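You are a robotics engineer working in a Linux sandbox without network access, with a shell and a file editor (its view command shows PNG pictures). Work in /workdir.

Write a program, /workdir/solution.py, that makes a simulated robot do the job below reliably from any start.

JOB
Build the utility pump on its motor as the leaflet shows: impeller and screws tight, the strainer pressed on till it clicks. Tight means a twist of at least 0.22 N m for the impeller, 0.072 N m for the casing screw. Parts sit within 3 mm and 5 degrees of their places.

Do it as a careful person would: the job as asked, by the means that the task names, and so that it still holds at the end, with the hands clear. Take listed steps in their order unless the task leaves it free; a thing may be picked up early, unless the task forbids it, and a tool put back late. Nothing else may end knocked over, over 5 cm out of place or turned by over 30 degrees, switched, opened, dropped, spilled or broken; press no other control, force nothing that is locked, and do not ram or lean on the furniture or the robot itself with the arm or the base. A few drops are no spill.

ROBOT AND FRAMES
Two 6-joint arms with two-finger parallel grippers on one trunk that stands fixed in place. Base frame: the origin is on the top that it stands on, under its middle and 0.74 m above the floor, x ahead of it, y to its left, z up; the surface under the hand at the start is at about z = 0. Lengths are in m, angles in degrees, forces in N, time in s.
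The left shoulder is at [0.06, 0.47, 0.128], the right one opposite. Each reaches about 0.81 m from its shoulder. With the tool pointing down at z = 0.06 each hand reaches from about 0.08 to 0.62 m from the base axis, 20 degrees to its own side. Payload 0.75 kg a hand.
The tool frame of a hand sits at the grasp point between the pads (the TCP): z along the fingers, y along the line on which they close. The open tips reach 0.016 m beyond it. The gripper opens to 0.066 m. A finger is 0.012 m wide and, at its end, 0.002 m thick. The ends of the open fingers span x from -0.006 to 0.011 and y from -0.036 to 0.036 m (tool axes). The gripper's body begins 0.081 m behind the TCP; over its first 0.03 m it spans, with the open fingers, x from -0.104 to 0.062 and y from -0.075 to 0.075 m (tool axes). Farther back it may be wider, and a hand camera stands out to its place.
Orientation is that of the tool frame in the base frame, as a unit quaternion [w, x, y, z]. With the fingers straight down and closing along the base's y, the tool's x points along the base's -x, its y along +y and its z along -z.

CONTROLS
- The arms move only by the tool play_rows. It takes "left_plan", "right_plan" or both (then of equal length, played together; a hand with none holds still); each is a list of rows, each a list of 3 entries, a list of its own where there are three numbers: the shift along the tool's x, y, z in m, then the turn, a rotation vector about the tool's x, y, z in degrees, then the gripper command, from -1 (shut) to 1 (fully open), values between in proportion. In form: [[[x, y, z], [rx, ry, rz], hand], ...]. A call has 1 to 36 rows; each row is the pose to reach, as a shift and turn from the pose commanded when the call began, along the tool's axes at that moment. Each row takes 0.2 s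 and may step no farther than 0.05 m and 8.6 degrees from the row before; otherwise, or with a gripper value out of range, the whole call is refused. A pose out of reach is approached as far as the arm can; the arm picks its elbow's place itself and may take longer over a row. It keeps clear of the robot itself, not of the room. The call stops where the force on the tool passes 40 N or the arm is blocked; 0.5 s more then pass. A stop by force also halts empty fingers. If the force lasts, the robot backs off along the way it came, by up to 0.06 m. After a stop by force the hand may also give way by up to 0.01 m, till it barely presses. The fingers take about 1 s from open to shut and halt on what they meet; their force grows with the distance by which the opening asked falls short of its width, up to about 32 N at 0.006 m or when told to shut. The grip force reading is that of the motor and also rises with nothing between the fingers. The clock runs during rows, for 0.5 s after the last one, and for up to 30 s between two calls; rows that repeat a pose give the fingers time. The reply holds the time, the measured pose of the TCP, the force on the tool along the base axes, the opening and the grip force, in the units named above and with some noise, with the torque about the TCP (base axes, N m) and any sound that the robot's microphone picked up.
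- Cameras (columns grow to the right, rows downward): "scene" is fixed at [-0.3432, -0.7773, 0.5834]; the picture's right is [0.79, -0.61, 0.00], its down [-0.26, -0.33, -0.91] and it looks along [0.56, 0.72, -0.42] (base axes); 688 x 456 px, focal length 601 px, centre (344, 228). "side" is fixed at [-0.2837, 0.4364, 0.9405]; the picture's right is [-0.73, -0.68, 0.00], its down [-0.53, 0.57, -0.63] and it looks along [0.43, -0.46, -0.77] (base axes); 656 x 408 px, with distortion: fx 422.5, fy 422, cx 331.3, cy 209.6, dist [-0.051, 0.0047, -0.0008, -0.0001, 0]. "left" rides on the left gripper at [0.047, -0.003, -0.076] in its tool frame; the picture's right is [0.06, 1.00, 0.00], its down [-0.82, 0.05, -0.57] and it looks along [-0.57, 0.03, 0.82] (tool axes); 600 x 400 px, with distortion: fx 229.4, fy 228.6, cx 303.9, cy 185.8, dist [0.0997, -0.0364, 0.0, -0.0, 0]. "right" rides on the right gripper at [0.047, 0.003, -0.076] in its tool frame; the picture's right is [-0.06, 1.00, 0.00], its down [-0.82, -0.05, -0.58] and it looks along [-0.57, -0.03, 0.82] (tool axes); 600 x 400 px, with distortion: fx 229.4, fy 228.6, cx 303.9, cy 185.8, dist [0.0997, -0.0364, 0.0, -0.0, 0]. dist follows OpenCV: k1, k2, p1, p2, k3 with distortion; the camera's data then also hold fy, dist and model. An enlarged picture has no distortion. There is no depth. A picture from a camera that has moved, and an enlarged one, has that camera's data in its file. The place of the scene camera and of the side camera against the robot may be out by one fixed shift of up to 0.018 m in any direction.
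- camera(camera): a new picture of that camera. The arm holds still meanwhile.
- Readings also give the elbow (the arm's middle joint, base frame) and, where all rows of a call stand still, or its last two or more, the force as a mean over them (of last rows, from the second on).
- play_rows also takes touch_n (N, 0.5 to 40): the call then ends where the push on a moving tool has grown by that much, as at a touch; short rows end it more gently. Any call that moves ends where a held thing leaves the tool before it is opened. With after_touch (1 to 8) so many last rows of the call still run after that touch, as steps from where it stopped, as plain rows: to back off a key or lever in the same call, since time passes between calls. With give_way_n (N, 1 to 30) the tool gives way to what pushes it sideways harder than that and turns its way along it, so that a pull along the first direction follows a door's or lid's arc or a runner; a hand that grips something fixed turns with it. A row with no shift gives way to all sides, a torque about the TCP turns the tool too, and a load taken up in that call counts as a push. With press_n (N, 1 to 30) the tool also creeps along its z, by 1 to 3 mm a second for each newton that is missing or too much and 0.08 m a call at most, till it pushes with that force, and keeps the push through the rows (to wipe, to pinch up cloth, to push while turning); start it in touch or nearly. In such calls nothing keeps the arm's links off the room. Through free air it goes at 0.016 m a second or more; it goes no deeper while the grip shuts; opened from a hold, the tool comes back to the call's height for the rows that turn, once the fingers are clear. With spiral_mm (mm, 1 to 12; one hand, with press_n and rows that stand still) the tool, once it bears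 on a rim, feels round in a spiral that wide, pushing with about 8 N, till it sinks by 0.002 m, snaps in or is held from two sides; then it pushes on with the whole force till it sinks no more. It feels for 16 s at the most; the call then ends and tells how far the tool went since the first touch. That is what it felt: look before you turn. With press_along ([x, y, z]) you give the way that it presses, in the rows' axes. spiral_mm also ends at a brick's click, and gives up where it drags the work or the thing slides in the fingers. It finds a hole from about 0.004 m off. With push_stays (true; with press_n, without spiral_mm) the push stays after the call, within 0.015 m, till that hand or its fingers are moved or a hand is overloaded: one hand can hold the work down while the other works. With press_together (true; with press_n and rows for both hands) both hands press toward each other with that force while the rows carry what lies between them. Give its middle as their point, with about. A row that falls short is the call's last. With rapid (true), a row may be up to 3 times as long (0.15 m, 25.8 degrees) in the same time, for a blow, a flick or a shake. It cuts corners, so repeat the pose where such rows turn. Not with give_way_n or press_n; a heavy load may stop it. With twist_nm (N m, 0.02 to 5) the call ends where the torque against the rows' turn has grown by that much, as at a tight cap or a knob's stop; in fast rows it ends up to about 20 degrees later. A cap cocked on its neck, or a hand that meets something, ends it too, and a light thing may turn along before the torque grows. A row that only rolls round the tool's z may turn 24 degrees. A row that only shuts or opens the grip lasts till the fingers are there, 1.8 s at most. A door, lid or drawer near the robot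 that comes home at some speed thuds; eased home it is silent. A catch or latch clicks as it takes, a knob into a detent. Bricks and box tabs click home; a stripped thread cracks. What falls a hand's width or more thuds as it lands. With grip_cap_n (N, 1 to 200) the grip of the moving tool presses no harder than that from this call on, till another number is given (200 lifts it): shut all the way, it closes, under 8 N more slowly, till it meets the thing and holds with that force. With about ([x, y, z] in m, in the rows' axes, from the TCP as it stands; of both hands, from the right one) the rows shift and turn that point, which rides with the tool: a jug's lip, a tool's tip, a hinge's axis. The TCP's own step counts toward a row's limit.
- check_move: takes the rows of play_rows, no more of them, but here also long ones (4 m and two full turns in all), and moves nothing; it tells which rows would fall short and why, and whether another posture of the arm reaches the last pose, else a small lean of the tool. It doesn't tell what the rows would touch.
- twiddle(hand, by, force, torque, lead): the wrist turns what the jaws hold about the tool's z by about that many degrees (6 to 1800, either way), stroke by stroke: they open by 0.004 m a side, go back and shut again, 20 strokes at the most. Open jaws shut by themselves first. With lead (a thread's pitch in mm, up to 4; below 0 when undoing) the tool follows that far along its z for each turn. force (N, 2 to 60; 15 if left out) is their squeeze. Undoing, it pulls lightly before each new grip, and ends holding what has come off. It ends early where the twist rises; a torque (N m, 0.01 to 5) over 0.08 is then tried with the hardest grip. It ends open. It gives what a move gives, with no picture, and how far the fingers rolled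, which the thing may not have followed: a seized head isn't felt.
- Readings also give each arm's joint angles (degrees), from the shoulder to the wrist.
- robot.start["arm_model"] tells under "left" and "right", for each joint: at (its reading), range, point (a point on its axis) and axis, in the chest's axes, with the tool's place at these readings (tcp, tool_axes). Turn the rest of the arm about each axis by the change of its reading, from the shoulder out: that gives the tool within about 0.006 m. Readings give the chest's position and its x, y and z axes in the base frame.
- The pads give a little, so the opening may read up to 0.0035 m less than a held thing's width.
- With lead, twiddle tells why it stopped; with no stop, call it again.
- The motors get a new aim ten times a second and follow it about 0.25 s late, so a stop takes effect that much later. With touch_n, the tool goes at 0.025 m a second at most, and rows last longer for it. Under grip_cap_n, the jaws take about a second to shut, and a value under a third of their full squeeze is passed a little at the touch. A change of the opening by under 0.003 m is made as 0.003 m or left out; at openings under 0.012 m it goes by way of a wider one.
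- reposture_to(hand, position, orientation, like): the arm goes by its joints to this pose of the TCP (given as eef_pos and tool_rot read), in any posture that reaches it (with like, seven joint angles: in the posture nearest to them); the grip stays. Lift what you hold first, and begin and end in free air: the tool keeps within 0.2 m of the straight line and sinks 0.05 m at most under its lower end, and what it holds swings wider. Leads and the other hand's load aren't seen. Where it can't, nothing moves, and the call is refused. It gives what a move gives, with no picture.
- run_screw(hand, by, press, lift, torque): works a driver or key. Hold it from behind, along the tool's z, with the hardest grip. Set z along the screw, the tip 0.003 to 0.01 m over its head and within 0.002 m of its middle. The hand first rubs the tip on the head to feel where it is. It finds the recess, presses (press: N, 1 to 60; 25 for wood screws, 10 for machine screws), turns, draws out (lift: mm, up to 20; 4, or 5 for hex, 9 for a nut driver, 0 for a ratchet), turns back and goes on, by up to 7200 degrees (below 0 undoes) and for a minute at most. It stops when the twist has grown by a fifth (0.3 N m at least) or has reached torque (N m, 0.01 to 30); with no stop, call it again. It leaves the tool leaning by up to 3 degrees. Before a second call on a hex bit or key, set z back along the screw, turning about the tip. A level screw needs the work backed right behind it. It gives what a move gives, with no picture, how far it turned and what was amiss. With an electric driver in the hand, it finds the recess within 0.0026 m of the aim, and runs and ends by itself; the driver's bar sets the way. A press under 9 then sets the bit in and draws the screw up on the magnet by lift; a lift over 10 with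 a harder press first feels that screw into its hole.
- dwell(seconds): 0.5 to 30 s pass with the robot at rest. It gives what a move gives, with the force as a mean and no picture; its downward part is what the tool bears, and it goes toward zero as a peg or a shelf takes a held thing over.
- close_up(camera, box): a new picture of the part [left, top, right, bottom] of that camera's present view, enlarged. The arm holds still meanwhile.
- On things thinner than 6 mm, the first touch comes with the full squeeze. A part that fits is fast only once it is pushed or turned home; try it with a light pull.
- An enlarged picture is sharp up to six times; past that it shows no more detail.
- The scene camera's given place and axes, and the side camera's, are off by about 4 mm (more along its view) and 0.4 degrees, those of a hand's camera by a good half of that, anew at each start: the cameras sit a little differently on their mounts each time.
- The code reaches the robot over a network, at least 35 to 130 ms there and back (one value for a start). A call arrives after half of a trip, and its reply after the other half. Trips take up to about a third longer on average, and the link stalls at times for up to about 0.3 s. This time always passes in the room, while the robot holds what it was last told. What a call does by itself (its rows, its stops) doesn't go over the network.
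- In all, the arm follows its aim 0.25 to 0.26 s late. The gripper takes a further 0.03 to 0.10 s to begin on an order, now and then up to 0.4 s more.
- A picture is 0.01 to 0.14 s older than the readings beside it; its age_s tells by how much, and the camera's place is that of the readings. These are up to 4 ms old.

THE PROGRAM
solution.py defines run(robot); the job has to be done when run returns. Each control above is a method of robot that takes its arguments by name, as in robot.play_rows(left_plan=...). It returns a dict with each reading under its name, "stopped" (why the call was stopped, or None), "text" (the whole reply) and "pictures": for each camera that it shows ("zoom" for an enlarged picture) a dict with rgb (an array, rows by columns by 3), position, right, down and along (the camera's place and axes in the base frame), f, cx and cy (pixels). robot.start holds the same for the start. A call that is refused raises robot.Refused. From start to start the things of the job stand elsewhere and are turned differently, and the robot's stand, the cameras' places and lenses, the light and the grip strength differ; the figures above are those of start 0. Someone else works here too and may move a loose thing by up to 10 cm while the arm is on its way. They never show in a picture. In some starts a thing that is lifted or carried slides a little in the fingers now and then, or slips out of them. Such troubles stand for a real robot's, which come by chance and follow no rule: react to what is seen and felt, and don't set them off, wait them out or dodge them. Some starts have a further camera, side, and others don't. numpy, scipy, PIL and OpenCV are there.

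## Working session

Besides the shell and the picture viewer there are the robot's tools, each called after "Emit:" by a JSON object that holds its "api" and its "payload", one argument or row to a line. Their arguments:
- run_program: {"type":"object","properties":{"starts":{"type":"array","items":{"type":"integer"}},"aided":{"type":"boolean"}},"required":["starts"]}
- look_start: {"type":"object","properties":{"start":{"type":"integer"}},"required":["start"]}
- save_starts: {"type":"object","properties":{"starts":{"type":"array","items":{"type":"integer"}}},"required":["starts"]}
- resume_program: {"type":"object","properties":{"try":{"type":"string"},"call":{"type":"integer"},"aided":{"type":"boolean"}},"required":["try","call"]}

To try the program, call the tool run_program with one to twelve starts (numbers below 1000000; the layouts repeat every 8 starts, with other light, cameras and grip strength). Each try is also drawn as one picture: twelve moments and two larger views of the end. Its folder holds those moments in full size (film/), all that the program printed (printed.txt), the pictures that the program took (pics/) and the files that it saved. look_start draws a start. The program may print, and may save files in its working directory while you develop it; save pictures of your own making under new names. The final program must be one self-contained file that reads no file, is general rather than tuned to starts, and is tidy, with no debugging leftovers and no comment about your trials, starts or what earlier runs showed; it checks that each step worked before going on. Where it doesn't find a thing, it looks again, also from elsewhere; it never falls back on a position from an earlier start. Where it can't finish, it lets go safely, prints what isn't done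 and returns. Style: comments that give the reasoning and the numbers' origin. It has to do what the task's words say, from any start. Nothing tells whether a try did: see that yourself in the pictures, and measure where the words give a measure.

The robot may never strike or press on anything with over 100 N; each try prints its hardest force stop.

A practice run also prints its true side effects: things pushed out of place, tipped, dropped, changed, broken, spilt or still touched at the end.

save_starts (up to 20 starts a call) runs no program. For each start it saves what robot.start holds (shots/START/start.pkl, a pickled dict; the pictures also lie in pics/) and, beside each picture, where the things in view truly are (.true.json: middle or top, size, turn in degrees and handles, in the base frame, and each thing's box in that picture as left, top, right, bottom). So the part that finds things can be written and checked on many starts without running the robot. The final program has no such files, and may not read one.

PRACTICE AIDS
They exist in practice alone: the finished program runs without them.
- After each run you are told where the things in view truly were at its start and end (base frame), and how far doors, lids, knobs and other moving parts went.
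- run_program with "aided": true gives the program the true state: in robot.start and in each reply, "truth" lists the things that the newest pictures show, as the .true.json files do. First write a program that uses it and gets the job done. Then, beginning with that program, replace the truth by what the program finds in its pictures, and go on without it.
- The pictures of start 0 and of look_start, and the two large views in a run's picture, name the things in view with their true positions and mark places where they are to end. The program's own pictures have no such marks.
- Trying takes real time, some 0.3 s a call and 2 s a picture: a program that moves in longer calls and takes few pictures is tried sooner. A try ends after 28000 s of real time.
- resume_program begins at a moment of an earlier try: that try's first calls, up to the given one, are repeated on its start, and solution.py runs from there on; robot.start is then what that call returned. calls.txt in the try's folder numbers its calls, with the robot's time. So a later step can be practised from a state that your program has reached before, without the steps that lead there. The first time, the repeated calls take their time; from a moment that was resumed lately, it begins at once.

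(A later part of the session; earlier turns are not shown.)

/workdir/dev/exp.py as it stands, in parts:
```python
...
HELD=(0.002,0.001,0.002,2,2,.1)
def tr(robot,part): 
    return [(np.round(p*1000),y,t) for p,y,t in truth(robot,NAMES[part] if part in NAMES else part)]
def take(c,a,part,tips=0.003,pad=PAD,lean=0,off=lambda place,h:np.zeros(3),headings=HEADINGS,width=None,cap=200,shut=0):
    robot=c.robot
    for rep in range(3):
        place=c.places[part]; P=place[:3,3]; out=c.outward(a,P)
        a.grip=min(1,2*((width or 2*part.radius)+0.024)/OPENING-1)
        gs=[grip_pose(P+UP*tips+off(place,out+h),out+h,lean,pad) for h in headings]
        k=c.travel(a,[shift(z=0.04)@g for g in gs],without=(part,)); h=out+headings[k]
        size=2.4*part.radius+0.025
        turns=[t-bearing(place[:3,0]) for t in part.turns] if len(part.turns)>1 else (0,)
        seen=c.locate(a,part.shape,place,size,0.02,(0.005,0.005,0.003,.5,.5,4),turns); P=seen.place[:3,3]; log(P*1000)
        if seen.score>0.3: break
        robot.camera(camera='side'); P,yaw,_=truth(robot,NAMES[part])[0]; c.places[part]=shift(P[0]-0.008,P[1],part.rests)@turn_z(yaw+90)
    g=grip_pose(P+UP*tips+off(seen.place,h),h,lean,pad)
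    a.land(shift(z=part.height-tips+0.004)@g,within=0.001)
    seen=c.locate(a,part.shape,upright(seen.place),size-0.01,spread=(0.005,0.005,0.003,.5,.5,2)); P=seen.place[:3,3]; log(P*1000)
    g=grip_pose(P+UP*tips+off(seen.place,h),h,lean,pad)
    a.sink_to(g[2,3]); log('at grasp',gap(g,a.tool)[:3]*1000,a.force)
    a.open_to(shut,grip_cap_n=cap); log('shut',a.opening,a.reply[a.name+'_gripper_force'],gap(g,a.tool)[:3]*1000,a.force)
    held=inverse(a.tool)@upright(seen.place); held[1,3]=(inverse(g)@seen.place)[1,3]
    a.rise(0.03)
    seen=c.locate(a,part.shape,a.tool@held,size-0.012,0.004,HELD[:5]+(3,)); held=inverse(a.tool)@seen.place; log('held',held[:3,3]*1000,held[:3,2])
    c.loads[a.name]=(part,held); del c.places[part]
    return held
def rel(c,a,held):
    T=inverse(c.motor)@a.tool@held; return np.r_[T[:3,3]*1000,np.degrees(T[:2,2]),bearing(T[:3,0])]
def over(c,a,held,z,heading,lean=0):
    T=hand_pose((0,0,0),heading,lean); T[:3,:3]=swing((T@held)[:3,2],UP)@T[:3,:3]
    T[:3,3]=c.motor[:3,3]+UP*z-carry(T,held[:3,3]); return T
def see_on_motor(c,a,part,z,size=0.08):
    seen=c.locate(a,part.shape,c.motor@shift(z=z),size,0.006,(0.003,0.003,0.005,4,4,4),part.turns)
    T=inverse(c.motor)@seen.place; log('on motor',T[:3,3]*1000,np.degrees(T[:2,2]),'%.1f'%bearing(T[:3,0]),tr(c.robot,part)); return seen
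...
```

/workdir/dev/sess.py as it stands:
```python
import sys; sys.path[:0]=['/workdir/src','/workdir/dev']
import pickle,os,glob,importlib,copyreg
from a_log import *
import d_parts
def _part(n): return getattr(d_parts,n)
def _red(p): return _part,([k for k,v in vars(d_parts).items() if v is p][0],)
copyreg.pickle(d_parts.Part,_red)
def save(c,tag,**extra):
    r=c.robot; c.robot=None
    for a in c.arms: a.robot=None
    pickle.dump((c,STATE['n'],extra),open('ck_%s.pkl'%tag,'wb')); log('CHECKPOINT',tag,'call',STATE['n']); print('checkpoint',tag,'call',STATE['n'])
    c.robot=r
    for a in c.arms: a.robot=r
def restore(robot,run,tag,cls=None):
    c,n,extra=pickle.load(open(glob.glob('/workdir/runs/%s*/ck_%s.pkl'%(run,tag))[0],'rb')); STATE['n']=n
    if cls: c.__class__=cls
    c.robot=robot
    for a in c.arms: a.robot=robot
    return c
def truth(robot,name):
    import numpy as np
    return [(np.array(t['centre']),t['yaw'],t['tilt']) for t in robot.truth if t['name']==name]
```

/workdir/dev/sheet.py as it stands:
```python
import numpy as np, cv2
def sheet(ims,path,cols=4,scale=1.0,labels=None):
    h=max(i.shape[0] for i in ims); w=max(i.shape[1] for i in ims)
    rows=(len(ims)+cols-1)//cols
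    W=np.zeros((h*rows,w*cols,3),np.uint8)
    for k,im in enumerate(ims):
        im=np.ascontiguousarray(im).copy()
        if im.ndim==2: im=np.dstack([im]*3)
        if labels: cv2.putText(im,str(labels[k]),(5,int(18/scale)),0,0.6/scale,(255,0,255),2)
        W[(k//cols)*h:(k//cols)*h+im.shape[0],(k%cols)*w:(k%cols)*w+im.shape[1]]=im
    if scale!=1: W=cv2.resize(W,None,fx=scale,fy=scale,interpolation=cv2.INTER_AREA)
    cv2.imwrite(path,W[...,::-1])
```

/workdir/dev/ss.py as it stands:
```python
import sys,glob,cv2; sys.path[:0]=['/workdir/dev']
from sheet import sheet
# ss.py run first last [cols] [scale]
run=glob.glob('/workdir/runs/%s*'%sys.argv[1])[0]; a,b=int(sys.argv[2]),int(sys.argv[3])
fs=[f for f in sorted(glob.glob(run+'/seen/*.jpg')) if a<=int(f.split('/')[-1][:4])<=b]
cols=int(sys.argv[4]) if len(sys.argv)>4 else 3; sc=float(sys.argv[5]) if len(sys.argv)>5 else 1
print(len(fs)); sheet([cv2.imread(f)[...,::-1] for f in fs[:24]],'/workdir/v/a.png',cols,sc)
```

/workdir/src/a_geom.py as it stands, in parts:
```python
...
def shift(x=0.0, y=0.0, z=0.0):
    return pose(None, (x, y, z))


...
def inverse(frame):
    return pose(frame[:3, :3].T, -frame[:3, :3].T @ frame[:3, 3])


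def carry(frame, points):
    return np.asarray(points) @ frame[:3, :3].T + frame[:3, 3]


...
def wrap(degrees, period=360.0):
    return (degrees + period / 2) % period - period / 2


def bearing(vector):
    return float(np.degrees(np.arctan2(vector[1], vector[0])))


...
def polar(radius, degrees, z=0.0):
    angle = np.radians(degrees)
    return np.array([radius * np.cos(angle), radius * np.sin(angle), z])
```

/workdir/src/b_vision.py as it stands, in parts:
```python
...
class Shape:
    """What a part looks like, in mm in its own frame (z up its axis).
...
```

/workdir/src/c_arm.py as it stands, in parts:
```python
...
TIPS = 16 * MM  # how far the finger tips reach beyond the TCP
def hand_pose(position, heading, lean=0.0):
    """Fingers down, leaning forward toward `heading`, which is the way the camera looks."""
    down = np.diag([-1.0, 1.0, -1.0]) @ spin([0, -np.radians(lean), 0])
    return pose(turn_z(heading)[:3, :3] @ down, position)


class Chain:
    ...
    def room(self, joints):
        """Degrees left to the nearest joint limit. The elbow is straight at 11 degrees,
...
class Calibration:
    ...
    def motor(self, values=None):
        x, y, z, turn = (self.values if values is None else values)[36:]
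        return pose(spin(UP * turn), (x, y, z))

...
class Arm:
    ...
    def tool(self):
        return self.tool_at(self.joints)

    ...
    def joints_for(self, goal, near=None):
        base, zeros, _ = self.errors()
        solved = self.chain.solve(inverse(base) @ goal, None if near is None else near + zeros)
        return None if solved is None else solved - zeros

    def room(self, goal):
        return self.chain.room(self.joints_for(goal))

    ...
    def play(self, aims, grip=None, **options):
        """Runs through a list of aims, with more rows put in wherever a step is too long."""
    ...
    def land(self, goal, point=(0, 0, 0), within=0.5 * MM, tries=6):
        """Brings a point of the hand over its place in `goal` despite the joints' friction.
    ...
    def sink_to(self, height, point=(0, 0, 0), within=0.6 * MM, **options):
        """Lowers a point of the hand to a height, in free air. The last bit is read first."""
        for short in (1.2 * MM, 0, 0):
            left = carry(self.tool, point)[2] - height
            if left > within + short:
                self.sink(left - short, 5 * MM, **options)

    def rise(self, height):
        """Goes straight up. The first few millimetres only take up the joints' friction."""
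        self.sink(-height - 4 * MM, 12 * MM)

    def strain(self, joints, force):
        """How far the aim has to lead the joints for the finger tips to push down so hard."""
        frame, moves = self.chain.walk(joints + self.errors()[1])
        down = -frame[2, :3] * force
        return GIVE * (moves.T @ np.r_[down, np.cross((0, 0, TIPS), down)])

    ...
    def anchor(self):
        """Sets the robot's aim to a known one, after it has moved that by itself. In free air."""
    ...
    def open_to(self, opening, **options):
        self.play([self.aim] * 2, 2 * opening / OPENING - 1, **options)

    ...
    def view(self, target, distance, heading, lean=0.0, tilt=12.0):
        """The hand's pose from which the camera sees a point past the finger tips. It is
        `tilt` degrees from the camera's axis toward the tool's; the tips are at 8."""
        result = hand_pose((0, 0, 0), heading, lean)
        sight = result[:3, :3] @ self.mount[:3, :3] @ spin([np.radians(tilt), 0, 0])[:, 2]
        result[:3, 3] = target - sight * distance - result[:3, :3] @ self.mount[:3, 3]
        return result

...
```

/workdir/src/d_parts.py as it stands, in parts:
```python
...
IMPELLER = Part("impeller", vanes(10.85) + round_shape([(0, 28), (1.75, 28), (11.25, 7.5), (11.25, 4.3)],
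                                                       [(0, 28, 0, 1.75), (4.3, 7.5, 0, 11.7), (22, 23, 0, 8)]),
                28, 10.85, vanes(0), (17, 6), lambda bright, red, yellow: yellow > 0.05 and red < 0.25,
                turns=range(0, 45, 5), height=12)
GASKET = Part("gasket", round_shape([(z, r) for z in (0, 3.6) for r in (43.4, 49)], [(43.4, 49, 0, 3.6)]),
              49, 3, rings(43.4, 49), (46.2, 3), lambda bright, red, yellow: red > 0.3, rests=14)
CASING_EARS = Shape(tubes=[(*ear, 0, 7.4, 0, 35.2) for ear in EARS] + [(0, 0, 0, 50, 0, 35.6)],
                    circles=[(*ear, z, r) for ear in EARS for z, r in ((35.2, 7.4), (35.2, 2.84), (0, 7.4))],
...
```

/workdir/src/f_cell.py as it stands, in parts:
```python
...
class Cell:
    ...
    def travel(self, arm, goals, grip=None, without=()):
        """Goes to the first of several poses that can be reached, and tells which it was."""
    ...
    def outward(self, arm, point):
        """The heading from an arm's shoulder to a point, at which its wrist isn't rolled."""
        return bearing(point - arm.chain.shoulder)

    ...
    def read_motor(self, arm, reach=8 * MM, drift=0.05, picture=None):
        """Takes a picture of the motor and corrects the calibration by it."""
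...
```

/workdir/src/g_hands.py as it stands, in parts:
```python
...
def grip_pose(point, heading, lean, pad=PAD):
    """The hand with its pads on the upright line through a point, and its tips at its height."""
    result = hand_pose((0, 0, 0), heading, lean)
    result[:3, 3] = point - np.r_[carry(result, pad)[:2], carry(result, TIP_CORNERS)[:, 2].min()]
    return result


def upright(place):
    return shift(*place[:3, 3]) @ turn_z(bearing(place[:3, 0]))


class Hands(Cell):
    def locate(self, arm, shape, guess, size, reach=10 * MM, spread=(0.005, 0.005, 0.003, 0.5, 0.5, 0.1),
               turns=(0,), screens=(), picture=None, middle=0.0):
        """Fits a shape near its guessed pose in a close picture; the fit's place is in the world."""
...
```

View /workdir/v/a.png

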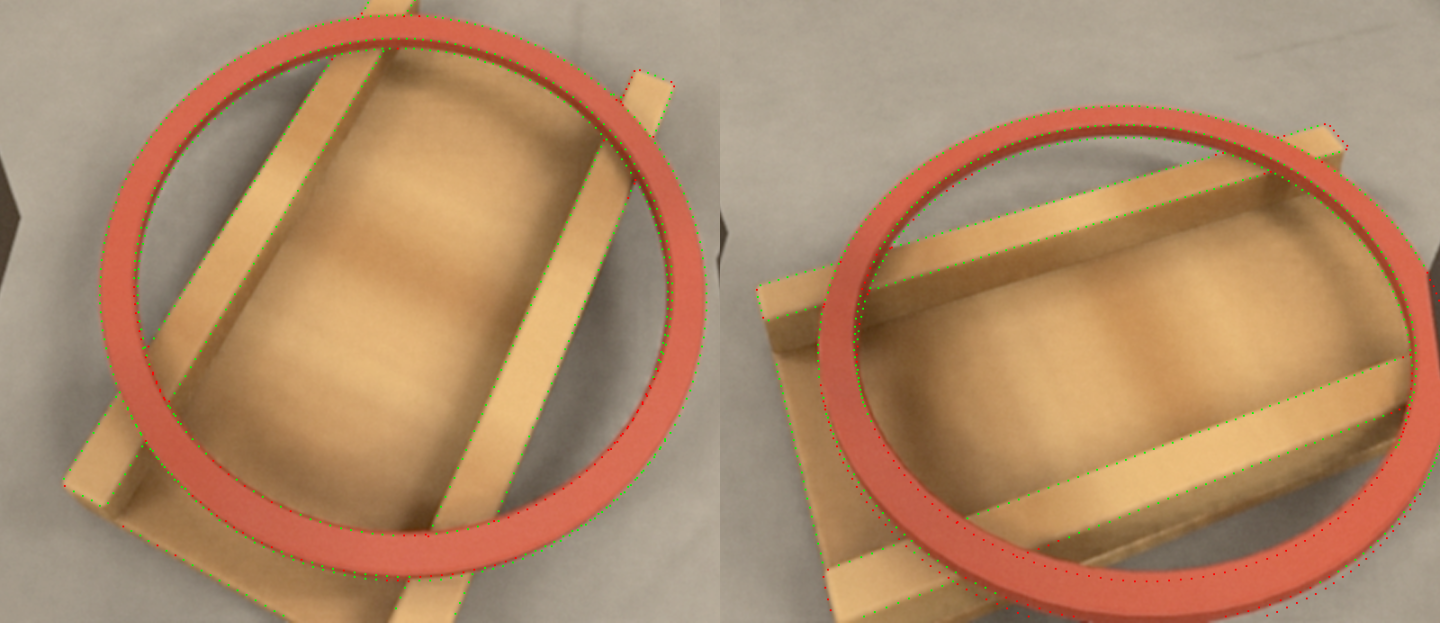

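```bash
cd /workdir; python3 - <<'E'
s=open('src/d_parts.py').read()
s=s.replace('''CASING_EARS =''','''# The two rails that the gasket lies on, in the gasket's frame.
RAILS = Shape(lines=[((-54.6, y, 0), (54.6, y, 0)) for y in (-29.7, -22, 22, 29.7)])
CASING_EARS =''',1)
open('src/d_parts.py','w').write(s)
s=open('dev/exp.py').read()
s=s.replace("((width or 2*part.radius)+0.024)","((2*part.radius if width is None else width)+0.024)")
open('dev/exp.py','w').write(s)
E
cat > solution.py <<'E'
import sys; sys.path[:0]=['/workdir/src','/workdir/dev']
from exp import *
def run(robot):
    robot=Spy(robot); c=restore(robot,'021','snug'); L,R=c.arms; a=L; I=np.eye(4)
    a.open_to(0.066); a.rise(0.04); a.anchor(); c.built.append((IMPELLER.shape,shift(z=0.022))); c.built_top=0.034
    part=GASKET; P=c.places[part][:3,3]; out=c.outward(a,P)
    c.travel(a,[a.view(P,0.2,out,0,17)],grip=1)
    seen=c.locate(a,part.shape,c.places[part],0.14,0.02); c.places[part]=upright(seen.place)
    rails=c.locate(a,RAILS,seen.place,0.14,0.003,(0.001,0.001,0.001,.1,.1,3),range(0,180,3),picture=seen.picture,screens=[(part.shape,seen.place)])
    yaw=bearing(rails.place[:3,0]); log('rails',yaw)
    held=take(c,a,part,-0.004,off=lambda place,h:polar(0.0462,h+90),width=-0.006,headings=[wrap(yaw-out,90)])
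    out=c.outward(a,c.motor[:3,3])
    c.travel(a,[over(c,a,held,0.05,out)]); c.read_motor(a)
    seen=c.locate(a,part.shape,a.tool@held,0.13,0.004,(0.002,0.002,0.004,5,5,.1)); held=inverse(a.tool)@seen.place; log('held',held[:3,3]*1000,held[:3,2]); c.loads['left']=(part,held)
    a.land(over(c,a,held,0.022,out),held[:3,3],0.0006); c.read_motor(a)
    seen=c.locate(a,part.shape,a.tool@held,0.13,0.004,HELD); log('part over motor',(inverse(c.motor)@seen.place)[:3,3]*1000)
    a.sink_to(0.1+0.0105,(0,0,TIPS)); log('low',rel(c,a,held),a.force)
    c.locate(a,part.shape,a.tool@held,0.13,0.004,HELD)
    a.open_to(0.013); del c.loads['left']; log('opened',rel(c,a,held),a.force,a.opening); a.rise(0.05)
    c.travel(a,[a.view(c.motor[:3,3],0.2,out,0,17)],grip=1); c.read_motor(a)
    see_on_motor(c,a,part,0.001,0.125)
    c.built.append((part.shape,I))
    c.travel(a,[hand_pose((0.22,0.3,0.25),-45)])
    save(c,'gasket')
E
```

```text
(no output)
```

Emit:
{"api": "resume_program", "payload": {
  "try": "021_start15",
  "call": 204,
  "aided": true
}}

```text
start 15: the program ran to its end; ended at 314 s after 37 calls; force stops 0; side effects: none; picture: runs/024_start15/film.png
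truly, at the start (base frame, m): seal seat middle [0.036, 0.229, 0.005], turned -107.0 degrees; shaft seal middle [-0.038, 0.166, 0.006], turned -94.0 degrees; casing gasket middle [0.231, 0.377, 0.016], turned -128.0 degrees; volute casing middle [0.281, -0.207, 0.025], turned -89.0 degrees; impeller middle [0.257, 0.225, 0.006], turned -76.0 degrees; casing screw middle [0.017, -0.115, 0.029], turned -76.0 degrees; casing screw middle [0.037, -0.193, 0.029], turned -76.0 degrees; inlet strainer middle [0.228, -0.396, 0.012], turned -61.0 degrees; leaflet middle [0.476, 0.14, 0.133], turned -79.0 degrees; gasket rest middle [0.231, 0.377, 0.007], turned -128.0 degrees; stubby screwdriver middle [0.05, -0.284, 0.054], turned 83.0 degrees; driver holder middle [0.052, -0.287, 0.018], turned -87.0 degrees
truly, at the end (base frame, m): seal seat middle [0.176, 0.03, 0.105], turned -86.0 degrees; casing gasket middle [0.175, 0.03, 0.109], turned -164.0 degrees; volute casing middle [0.281, -0.207, 0.025], turned -89.0 degrees; impeller middle [0.176, 0.03, 0.127], turned 148.0 degrees; casing screw middle [0.017, -0.115, 0.029], turned -76.0 degrees; casing screw middle [0.027, -0.154, 0.029], turned -76.0 degrees; casing screw middle [0.037, -0.193, 0.029], turned -76.0 degrees; inlet strainer middle [0.228, -0.396, 0.012], turned -61.0 degrees; stubby screwdriver middle [0.05, -0.284, 0.054], turned 83.0 degrees; gasket rest middle [0.231, 0.377, 0.007], turned -128.0 degrees; driver holder middle [0.052, -0.287, 0.018], turned -87.0 degrees; leaflet middle [0.476, 0.14, 0.133], turned -79.0 degrees; screw holder middle [0.027, -0.154, 0.012], turned -76.0 degrees
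checkpoint gasket call 241
```

```bash
cd /workdir; grep -v "calibration" runs/024_start15/log.txt | cut -c1-300; python3 dev/ss.py 024 218 270 3 0.8
```

```text
[210 284s]   locate 0.73 836 [-5.83 -4.18  0.89] [-0.31  0.08  0.  ]
[210 284s]   locate 0.86 332 [-2.09 -0.09  0.05] [ 0.   -0.    0.18]
[210 284s] rails -37.81921753140798
[213 286s]   locate 0.69 560 [0.82 0.04 0.  ] [-0.02  0.06  0.  ]
[213 286s] [224.5  376.82  14.89]
[214 288s]   land [ 0.63  0.97 -0.55] 0.21 [0. 0. 0. 0. 0. 0.]
[215 290s]   land [-0.67  1.17 -0.25] 0.23 [ 0.09 -0.14  0.04  0.12  0.03 -0.04]
[216 292s]   land [-0.19 -0.08  0.05] 0.27 [ 0.16 -0.04 -0.08  0.24  0.06  0.07]
[217 292s]   locate 0.69 464 [ 0.08  0.1  -0.3 ] [-0.07  0.09 -0.  ]
[217 292s] [224.63 376.85  14.59]
[219 294s] at grasp [ 0.25 -0.17 -0.26] [2.2 1.5 4.1]
[220 295s] shut 0.0043 33.0 [ 0.79 -0.44  0.42] [1.36 1.57 3.76]
[222 296s]   locate 0.66 323 [-0.88  0.48  0.11] [-0.47 -0.15 -0.  ]
[222 296s] held [  3.34 -45.61  11.59] [ 0.    0.01 -1.  ]
[226 300s]   locate 0.57 316 [-0.15  0.1  -0.68] [ 0.09  0.27 -0.  ]
[226 300s] held [  3.49 -45.51  12.27] [-0.  0. -1.]
[227 303s]   land [ 0.37  1.18 -2.73] 0.81 [ 0.16 -0.04 -0.08  0.24  0.06  0.07]
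[228 304s]   land [-0.27 -0.08  0.07] 0.30 [ 0.36 -0.54  0.11  0.02 -0.39  0.42]
[230 304s]   locate 0.60 322 [ 0.04 -0.03 -0.05] [0.11 0.02 0.  ]
[230 304s] part over motor [-1.14  0.93 21.72]
[232 307s] low [ -0.76  -0.38  14.36  -0.14   0.21 -75.6 ] [ 1.2 -2.4  4.7]
[233 307s]   locate 0.58 323 [-0.93 -0.37 -0.16] [ 0.24  0.2  -0.  ]
[234 308s] opened [  0.28   0.21  12.52  -0.29   0.03 -75.43] [ 1.83 -2.77  4.01] 0.0133
[239 311s]   locate 0.67 950 [-0.77 -0.1   5.75] [-0.25 -0.87  0.  ]
[239 311s] on motor [-0.77 -0.1   6.75] [-0.87  0.25] 0.0 [(array([175.,  30., 109.]), -164.0, 1)]
[241 314s] CHECKPOINT gasket call 241
8
```

View /workdir/v/a.png

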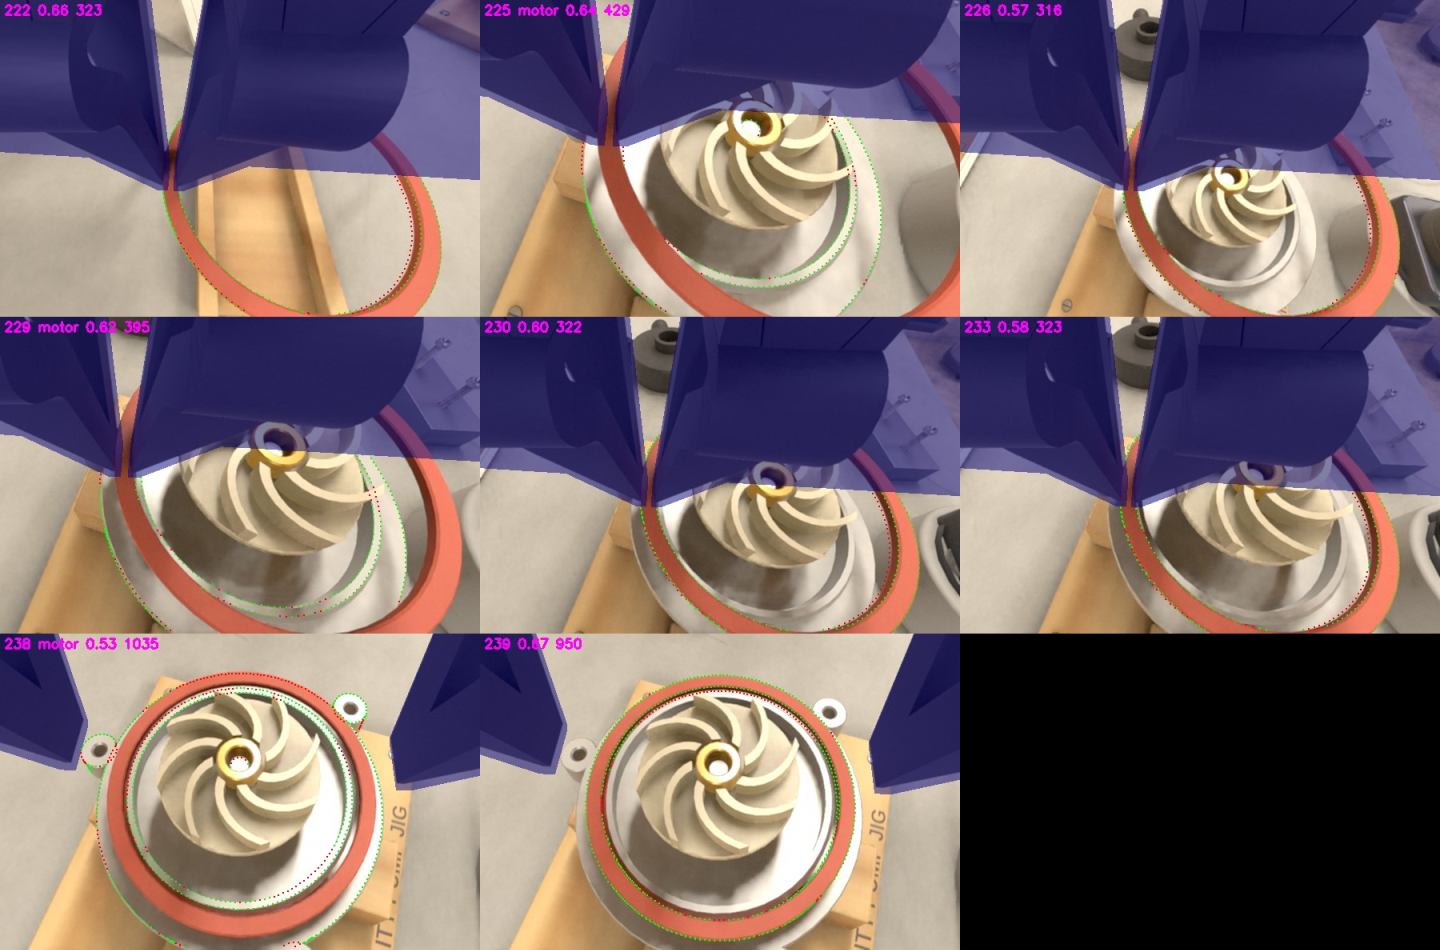

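```bash
cd /workdir; cat >> dev/exp.py <<'E'
def push_down(c,a,axis,floor,most=30,point=np.array([0,0,TIPS]),step=5,least=10):
    """axis: hand pose at which `point` is at height floor"""
    force=0; last=99
    def lean_on(force,ahead,seconds=0.6):
        z=max(carry(a.tool,point)[2]-ahead,floor); q=a.joints_for(shift(z=z-floor)@axis); goal=q+a.lead+a.strain(q,force); n=round(seconds/0.2)
        a.play([a.aim+(goal-a.aim)*min(1,(i+1)/n) for i in range(n+2)]); log('push',force,(carry(a.tool,point)-carry(axis,point))*1000,a.force,a.torque)
    for i in range(20):
        lean_on(force,0.006); z=carry(a.tool,point)[2]
        if last-z<0.0025:
            if z<floor+0.001 and force>=least or force>=most: break
            force+=step
        last=z
    lean_on(-3,0)
E
cat > solution.py <<'E'
import sys; sys.path[:0]=['/workdir/src','/workdir/dev']
from exp import *
def run(robot):
    robot=Spy(robot); c=restore(robot,'024','gasket'); L,R=c.arms; a=L; I=np.eye(4); part=GASKET
    M=c.motor[:3,3]; out=c.outward(a,M)
    for h,side in ((out,90),(out,-90)):
        g=grip_pose(M+polar(0.047,h+side,0.0036),h,0)
        c.travel(a,[shift(z=0.045)@g],grip=-1); a.land(shift(z=0.014)@g,within=0.0007)
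        push_down(c,a,g,0.1036,20)
        a.rise(0.05); c.travel(a,[a.view(M,0.2,out,0,17)],grip=1); c.read_motor(a); see_on_motor(c,a,part,0.003,0.125)
    c.travel(a,[hand_pose((0.22,0.3,0.25),-45)])
    save(c,'gasket')
    a=R; out=c.outward(a,M)
    for lean in (0,10,20,30):
        log(lean,[round(a.room(grip_pose(M+UP*z,out,lean))) for z in (0.037,0.06,0.08,0.1)])
E
```

```text
(no output)
```

Emit:
{"api": "resume_program", "payload": {
  "try": "024_start15",
  "call": 241,
  "aided": true
}}

```text
start 15: the program ran to its end; ended at 353 s after 31 calls; force stops 0; side effects: none; picture: runs/025_start15/film.png
truly, at the start (base frame, m): seal seat middle [0.036, 0.229, 0.005], turned -107.0 degrees; shaft seal middle [-0.038, 0.166, 0.006], turned -94.0 degrees; casing gasket middle [0.231, 0.377, 0.016], turned -128.0 degrees; volute casing middle [0.281, -0.207, 0.025], turned -89.0 degrees; impeller middle [0.257, 0.225, 0.006], turned -76.0 degrees; casing screw middle [0.017, -0.115, 0.029], turned -76.0 degrees; casing screw middle [0.037, -0.193, 0.029], turned -76.0 degrees; inlet strainer middle [0.228, -0.396, 0.012], turned -61.0 degrees; leaflet middle [0.476, 0.14, 0.133], turned -79.0 degrees; gasket rest middle [0.231, 0.377, 0.007], turned -128.0 degrees; stubby screwdriver middle [0.05, -0.284, 0.054], turned 83.0 degrees; driver holder middle [0.052, -0.287, 0.018], turned -87.0 degrees
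truly, at the end (base frame, m): seal seat middle [0.176, 0.03, 0.105], turned -86.0 degrees; casing gasket middle [0.176, 0.029, 0.104], turned -164.0 degrees; volute casing middle [0.281, -0.207, 0.025], turned -89.0 degrees; impeller middle [0.176, 0.03, 0.127], turned 148.0 degrees; casing screw middle [0.017, -0.115, 0.029], turned -76.0 degrees; casing screw middle [0.027, -0.154, 0.029], turned -76.0 degrees; casing screw middle [0.037, -0.193, 0.029], turned -76.0 degrees; inlet strainer middle [0.228, -0.396, 0.012], turned -61.0 degrees; stubby screwdriver middle [0.05, -0.284, 0.054], turned 83.0 degrees; gasket rest middle [0.231, 0.377, 0.007], turned -128.0 degrees; driver holder middle [0.052, -0.287, 0.018], turned -87.0 degrees; leaflet middle [0.476, 0.14, 0.133], turned -79.0 degrees; screw holder middle [0.027, -0.154, 0.012], turned -76.0 degrees
checkpoint gasket call 272
```

```bash
cd /workdir; grep -v "calibration" runs/025_start15/log.txt | cut -c1-300; python3 dev/ss.py 025 218 280 2 1
```

```text
[244 319s]   land [ 0.51 -0.02  0.48] 0.26 [ 0.36 -0.54  0.11  0.02 -0.39  0.42]
[245 320s] push 0 [ 0.37 -0.19  8.58] [ 1.63 -2.21  4.88] [ 0.15  0.09 -0.11]
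[246 322s] push 0 [ 0.62 -0.59  7.93] [ 3.64 -5.78 11.9 ] [ 0.29  0.15 -0.12]
[247 324s] push 5 [ 1.34 -0.72  7.27] [ 1.16  1.17 12.75] [ 0.29  0.08 -0.15]
[248 325s] push 10 [ 0.86  0.38 -0.55] [ 2.48 -3.48 13.21] [ 0.26  0.12 -0.1 ]
[249 327s] push 10 [ 0.86  0.33 -0.57] [ 3.46 -5.15 15.37] [ 0.3   0.14 -0.11]
[250 328s] push -3 [ 0.86  0.34 -0.47] [0.52 0.16 3.72] [ 0.1  -0.08  0.12]
[255 331s]   locate 0.57 915 [-0.01 -0.18 -0.75] [-0.9   2.46  0.01]
[255 331s] on motor [-0.01 -0.18  2.25] [2.46 0.9 ] -0.0 [(array([176.,  30., 105.]), -164.0, 3)]
[258 335s]   land [ 0.19 -0.16  0.72] 0.20 [ 0.36 -0.54  0.11  0.02 -0.39  0.42]
[259 337s] push 0 [-0.05 -0.58  9.12] [ 1.43 -2.63  3.91] [ 0.15 -0.05 -0.12]
[260 338s] push 0 [-0.21 -0.13  4.91] [ 0.84 -2.27  6.86] [ 0.23  0.01 -0.08]
[261 340s] push 0 [-0.3  -0.63  2.68] [ 1.3  -3.49  7.77] [ 0.19  0.05 -0.09]
[262 342s] push 5 [-0.44 -0.67 -0.02] [ 1.49 -4.34 11.  ] [ 0.22  0.13 -0.08]
[263 343s] push 5 [-0.44 -0.66  0.08] [ 1.77 -4.7  10.88] [ 0.2   0.1  -0.07]
[264 345s] push 10 [-0.44 -0.67 -0.02] [ 1.05  0.82 11.93] [ 0.1   0.03 -0.09]
[265 346s] push -3 [-0.54 -0.32  0.1 ] [0.43 1.87 0.91] [ 0.09  0.03 -0.07]
[270 349s]   locate 0.60 911 [ 0.37 -0.5  -1.74] [ 0.03 -1.69 -0.  ]
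[270 349s] on motor [ 0.37 -0.5   1.26] [-1.69 -0.03] -0.0 [(array([176.,  29., 104.]), -164.0, 2)]
[272 353s] CHECKPOINT gasket call 272
[272 353s] 0 [26, 21, 15, 8]
[272 353s] 10 [41, 37, 33, 28]
[272 353s] 20 [52, 50, 47, 43]
[272 353s] 30 [58, 59, 59, 55]
4
```

View /workdir/v/a.png

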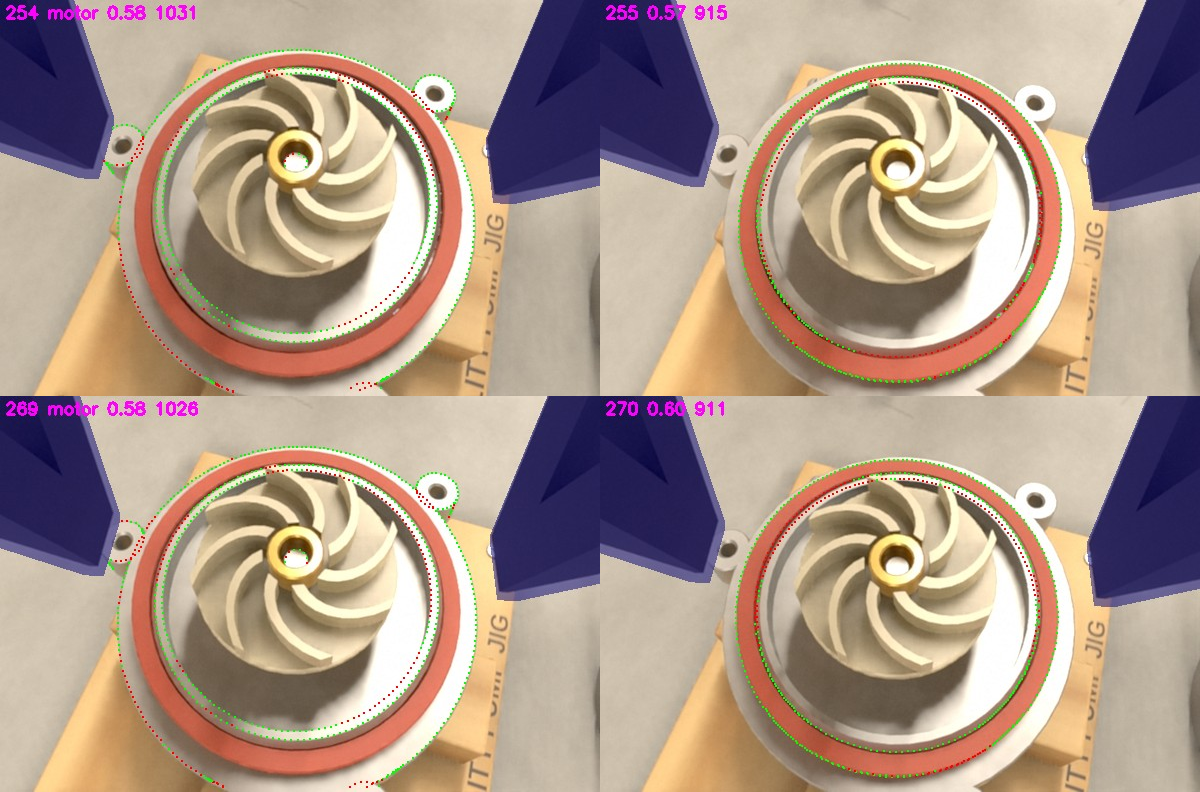

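```bash
cd /workdir
cat > solution.py <<'E'
import sys; sys.path[:0]=['/workdir/src','/workdir/dev']
from exp import *
def run(robot):
    robot=Spy(robot); c=restore(robot,'025','gasket'); L,R=c.arms; a=R; I=np.eye(4); part=CASING
    M=c.motor[:3,3]; P=c.places[part][:3,3]; out=c.outward(a,P)
    c.travel(a,[a.view(P+UP*0.03,0.22,out,0,17)],grip=1)
    seen=c.locate(a,part.shape,c.places[part],0.17,0.02,(0.005,0.005,0.003,.5,.5,4),range(-20,21,5),middle=0.03); c.places[part]=upright(seen.place)
    h=c.outward(a,M)-bearing(c.motor[:3,0])+bearing(seen.place[:3,0])
    held=take(c,a,part,0.038,width=0.0376,headings=[h-out])
    def goal(z): return c.motor@shift(z=z)@inverse(held)
    c.travel(a,[goal(0.055)]); c.read_motor(a)
    def again():
        seen=c.locate(a,part.shape,a.tool@held,0.15,0.004,(0.002,0.002,0.004,3,3,2),middle=0.025); h=inverse(a.tool)@seen.place; log('held',h[:3,3]*1000,np.degrees(h[:2,2]),bearing(h[:3,0])); return h
    held=again(); c.loads[a.name]=(part,held)
    a.land(goal(0.036),held[:3,3],0.0008); c.read_motor(a); held=again()
    a.land(goal(0.016),held[:3,3],0.0006); log('low',rel(c,a,held)); again()
    save(c,'caselow',held=held)
    push_down(c,a,goal(0.0036),0.1036,25,held[:3,3],least=15); log('down',rel(c,a,held)); again()
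    a.open_to(0.055); del c.loads[a.name]; a.rise(0.03)
    for dh in (-40,40):
        c.travel(a,[a.view(M+UP*0.02,0.22,c.outward(a,M)+dh,l,17) for l in (20,30)],grip=1)
        seen=c.locate(a,part.shape,c.motor@shift(z=0.004),0.17,0.004,(0.002,0.002,0.004,2,2,2),middle=0.015)
        T=inverse(c.motor)@seen.place; log('on motor',T[:3,3]*1000,np.degrees(T[:2,2]),'%.2f'%bearing(T[:3,0]),tr(c.robot,part))
    c.built.append((part.shape,shift(z=0.0036))); c.built_top=0.054
    save(c,'casing')
E
```

```text
(no output)
```

Emit:
{"api": "resume_program", "payload": {
  "try": "025_start15",
  "call": 272,
  "aided": true
}}

```text
start 15: the program ran to its end; ended at 399 s after 42 calls; force stops 0; side effects: none; picture: runs/026_start15/film.png
truly, at the start (base frame, m): seal seat middle [0.036, 0.229, 0.005], turned -107.0 degrees; shaft seal middle [-0.038, 0.166, 0.006], turned -94.0 degrees; casing gasket middle [0.231, 0.377, 0.016], turned -128.0 degrees; volute casing middle [0.281, -0.207, 0.025], turned -89.0 degrees; impeller middle [0.257, 0.225, 0.006], turned -76.0 degrees; casing screw middle [0.017, -0.115, 0.029], turned -76.0 degrees; casing screw middle [0.037, -0.193, 0.029], turned -76.0 degrees; inlet strainer middle [0.228, -0.396, 0.012], turned -61.0 degrees; leaflet middle [0.476, 0.14, 0.133], turned -79.0 degrees; gasket rest middle [0.231, 0.377, 0.007], turned -128.0 degrees; stubby screwdriver middle [0.05, -0.284, 0.054], turned 83.0 degrees; driver holder middle [0.052, -0.287, 0.018], turned -87.0 degrees
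truly, at the end (base frame, m): casing gasket middle [0.176, 0.03, 0.102], turned -165.0 degrees; volute casing middle [0.184, 0.018, 0.129], turned -90.0 degrees; impeller middle [0.176, 0.03, 0.127], turned 148.0 degrees; casing screw middle [0.017, -0.115, 0.029], turned -76.0 degrees; casing screw middle [0.027, -0.154, 0.029], turned -76.0 degrees; casing screw middle [0.037, -0.193, 0.029], turned -76.0 degrees; inlet strainer middle [0.228, -0.396, 0.012], turned -61.0 degrees; gasket rest middle [0.231, 0.377, 0.007], turned -128.0 degrees; screw holder middle [0.027, -0.154, 0.012], turned -76.0 degrees; leaflet middle [0.476, 0.14, 0.133], turned -79.0 degrees; stubby screwdriver middle [0.05, -0.284, 0.054], turned 83.0 degrees; driver holder middle [0.052, -0.287, 0.018], turned -87.0 degrees
checkpoint caselow call 298
checkpoint casing call 314
```

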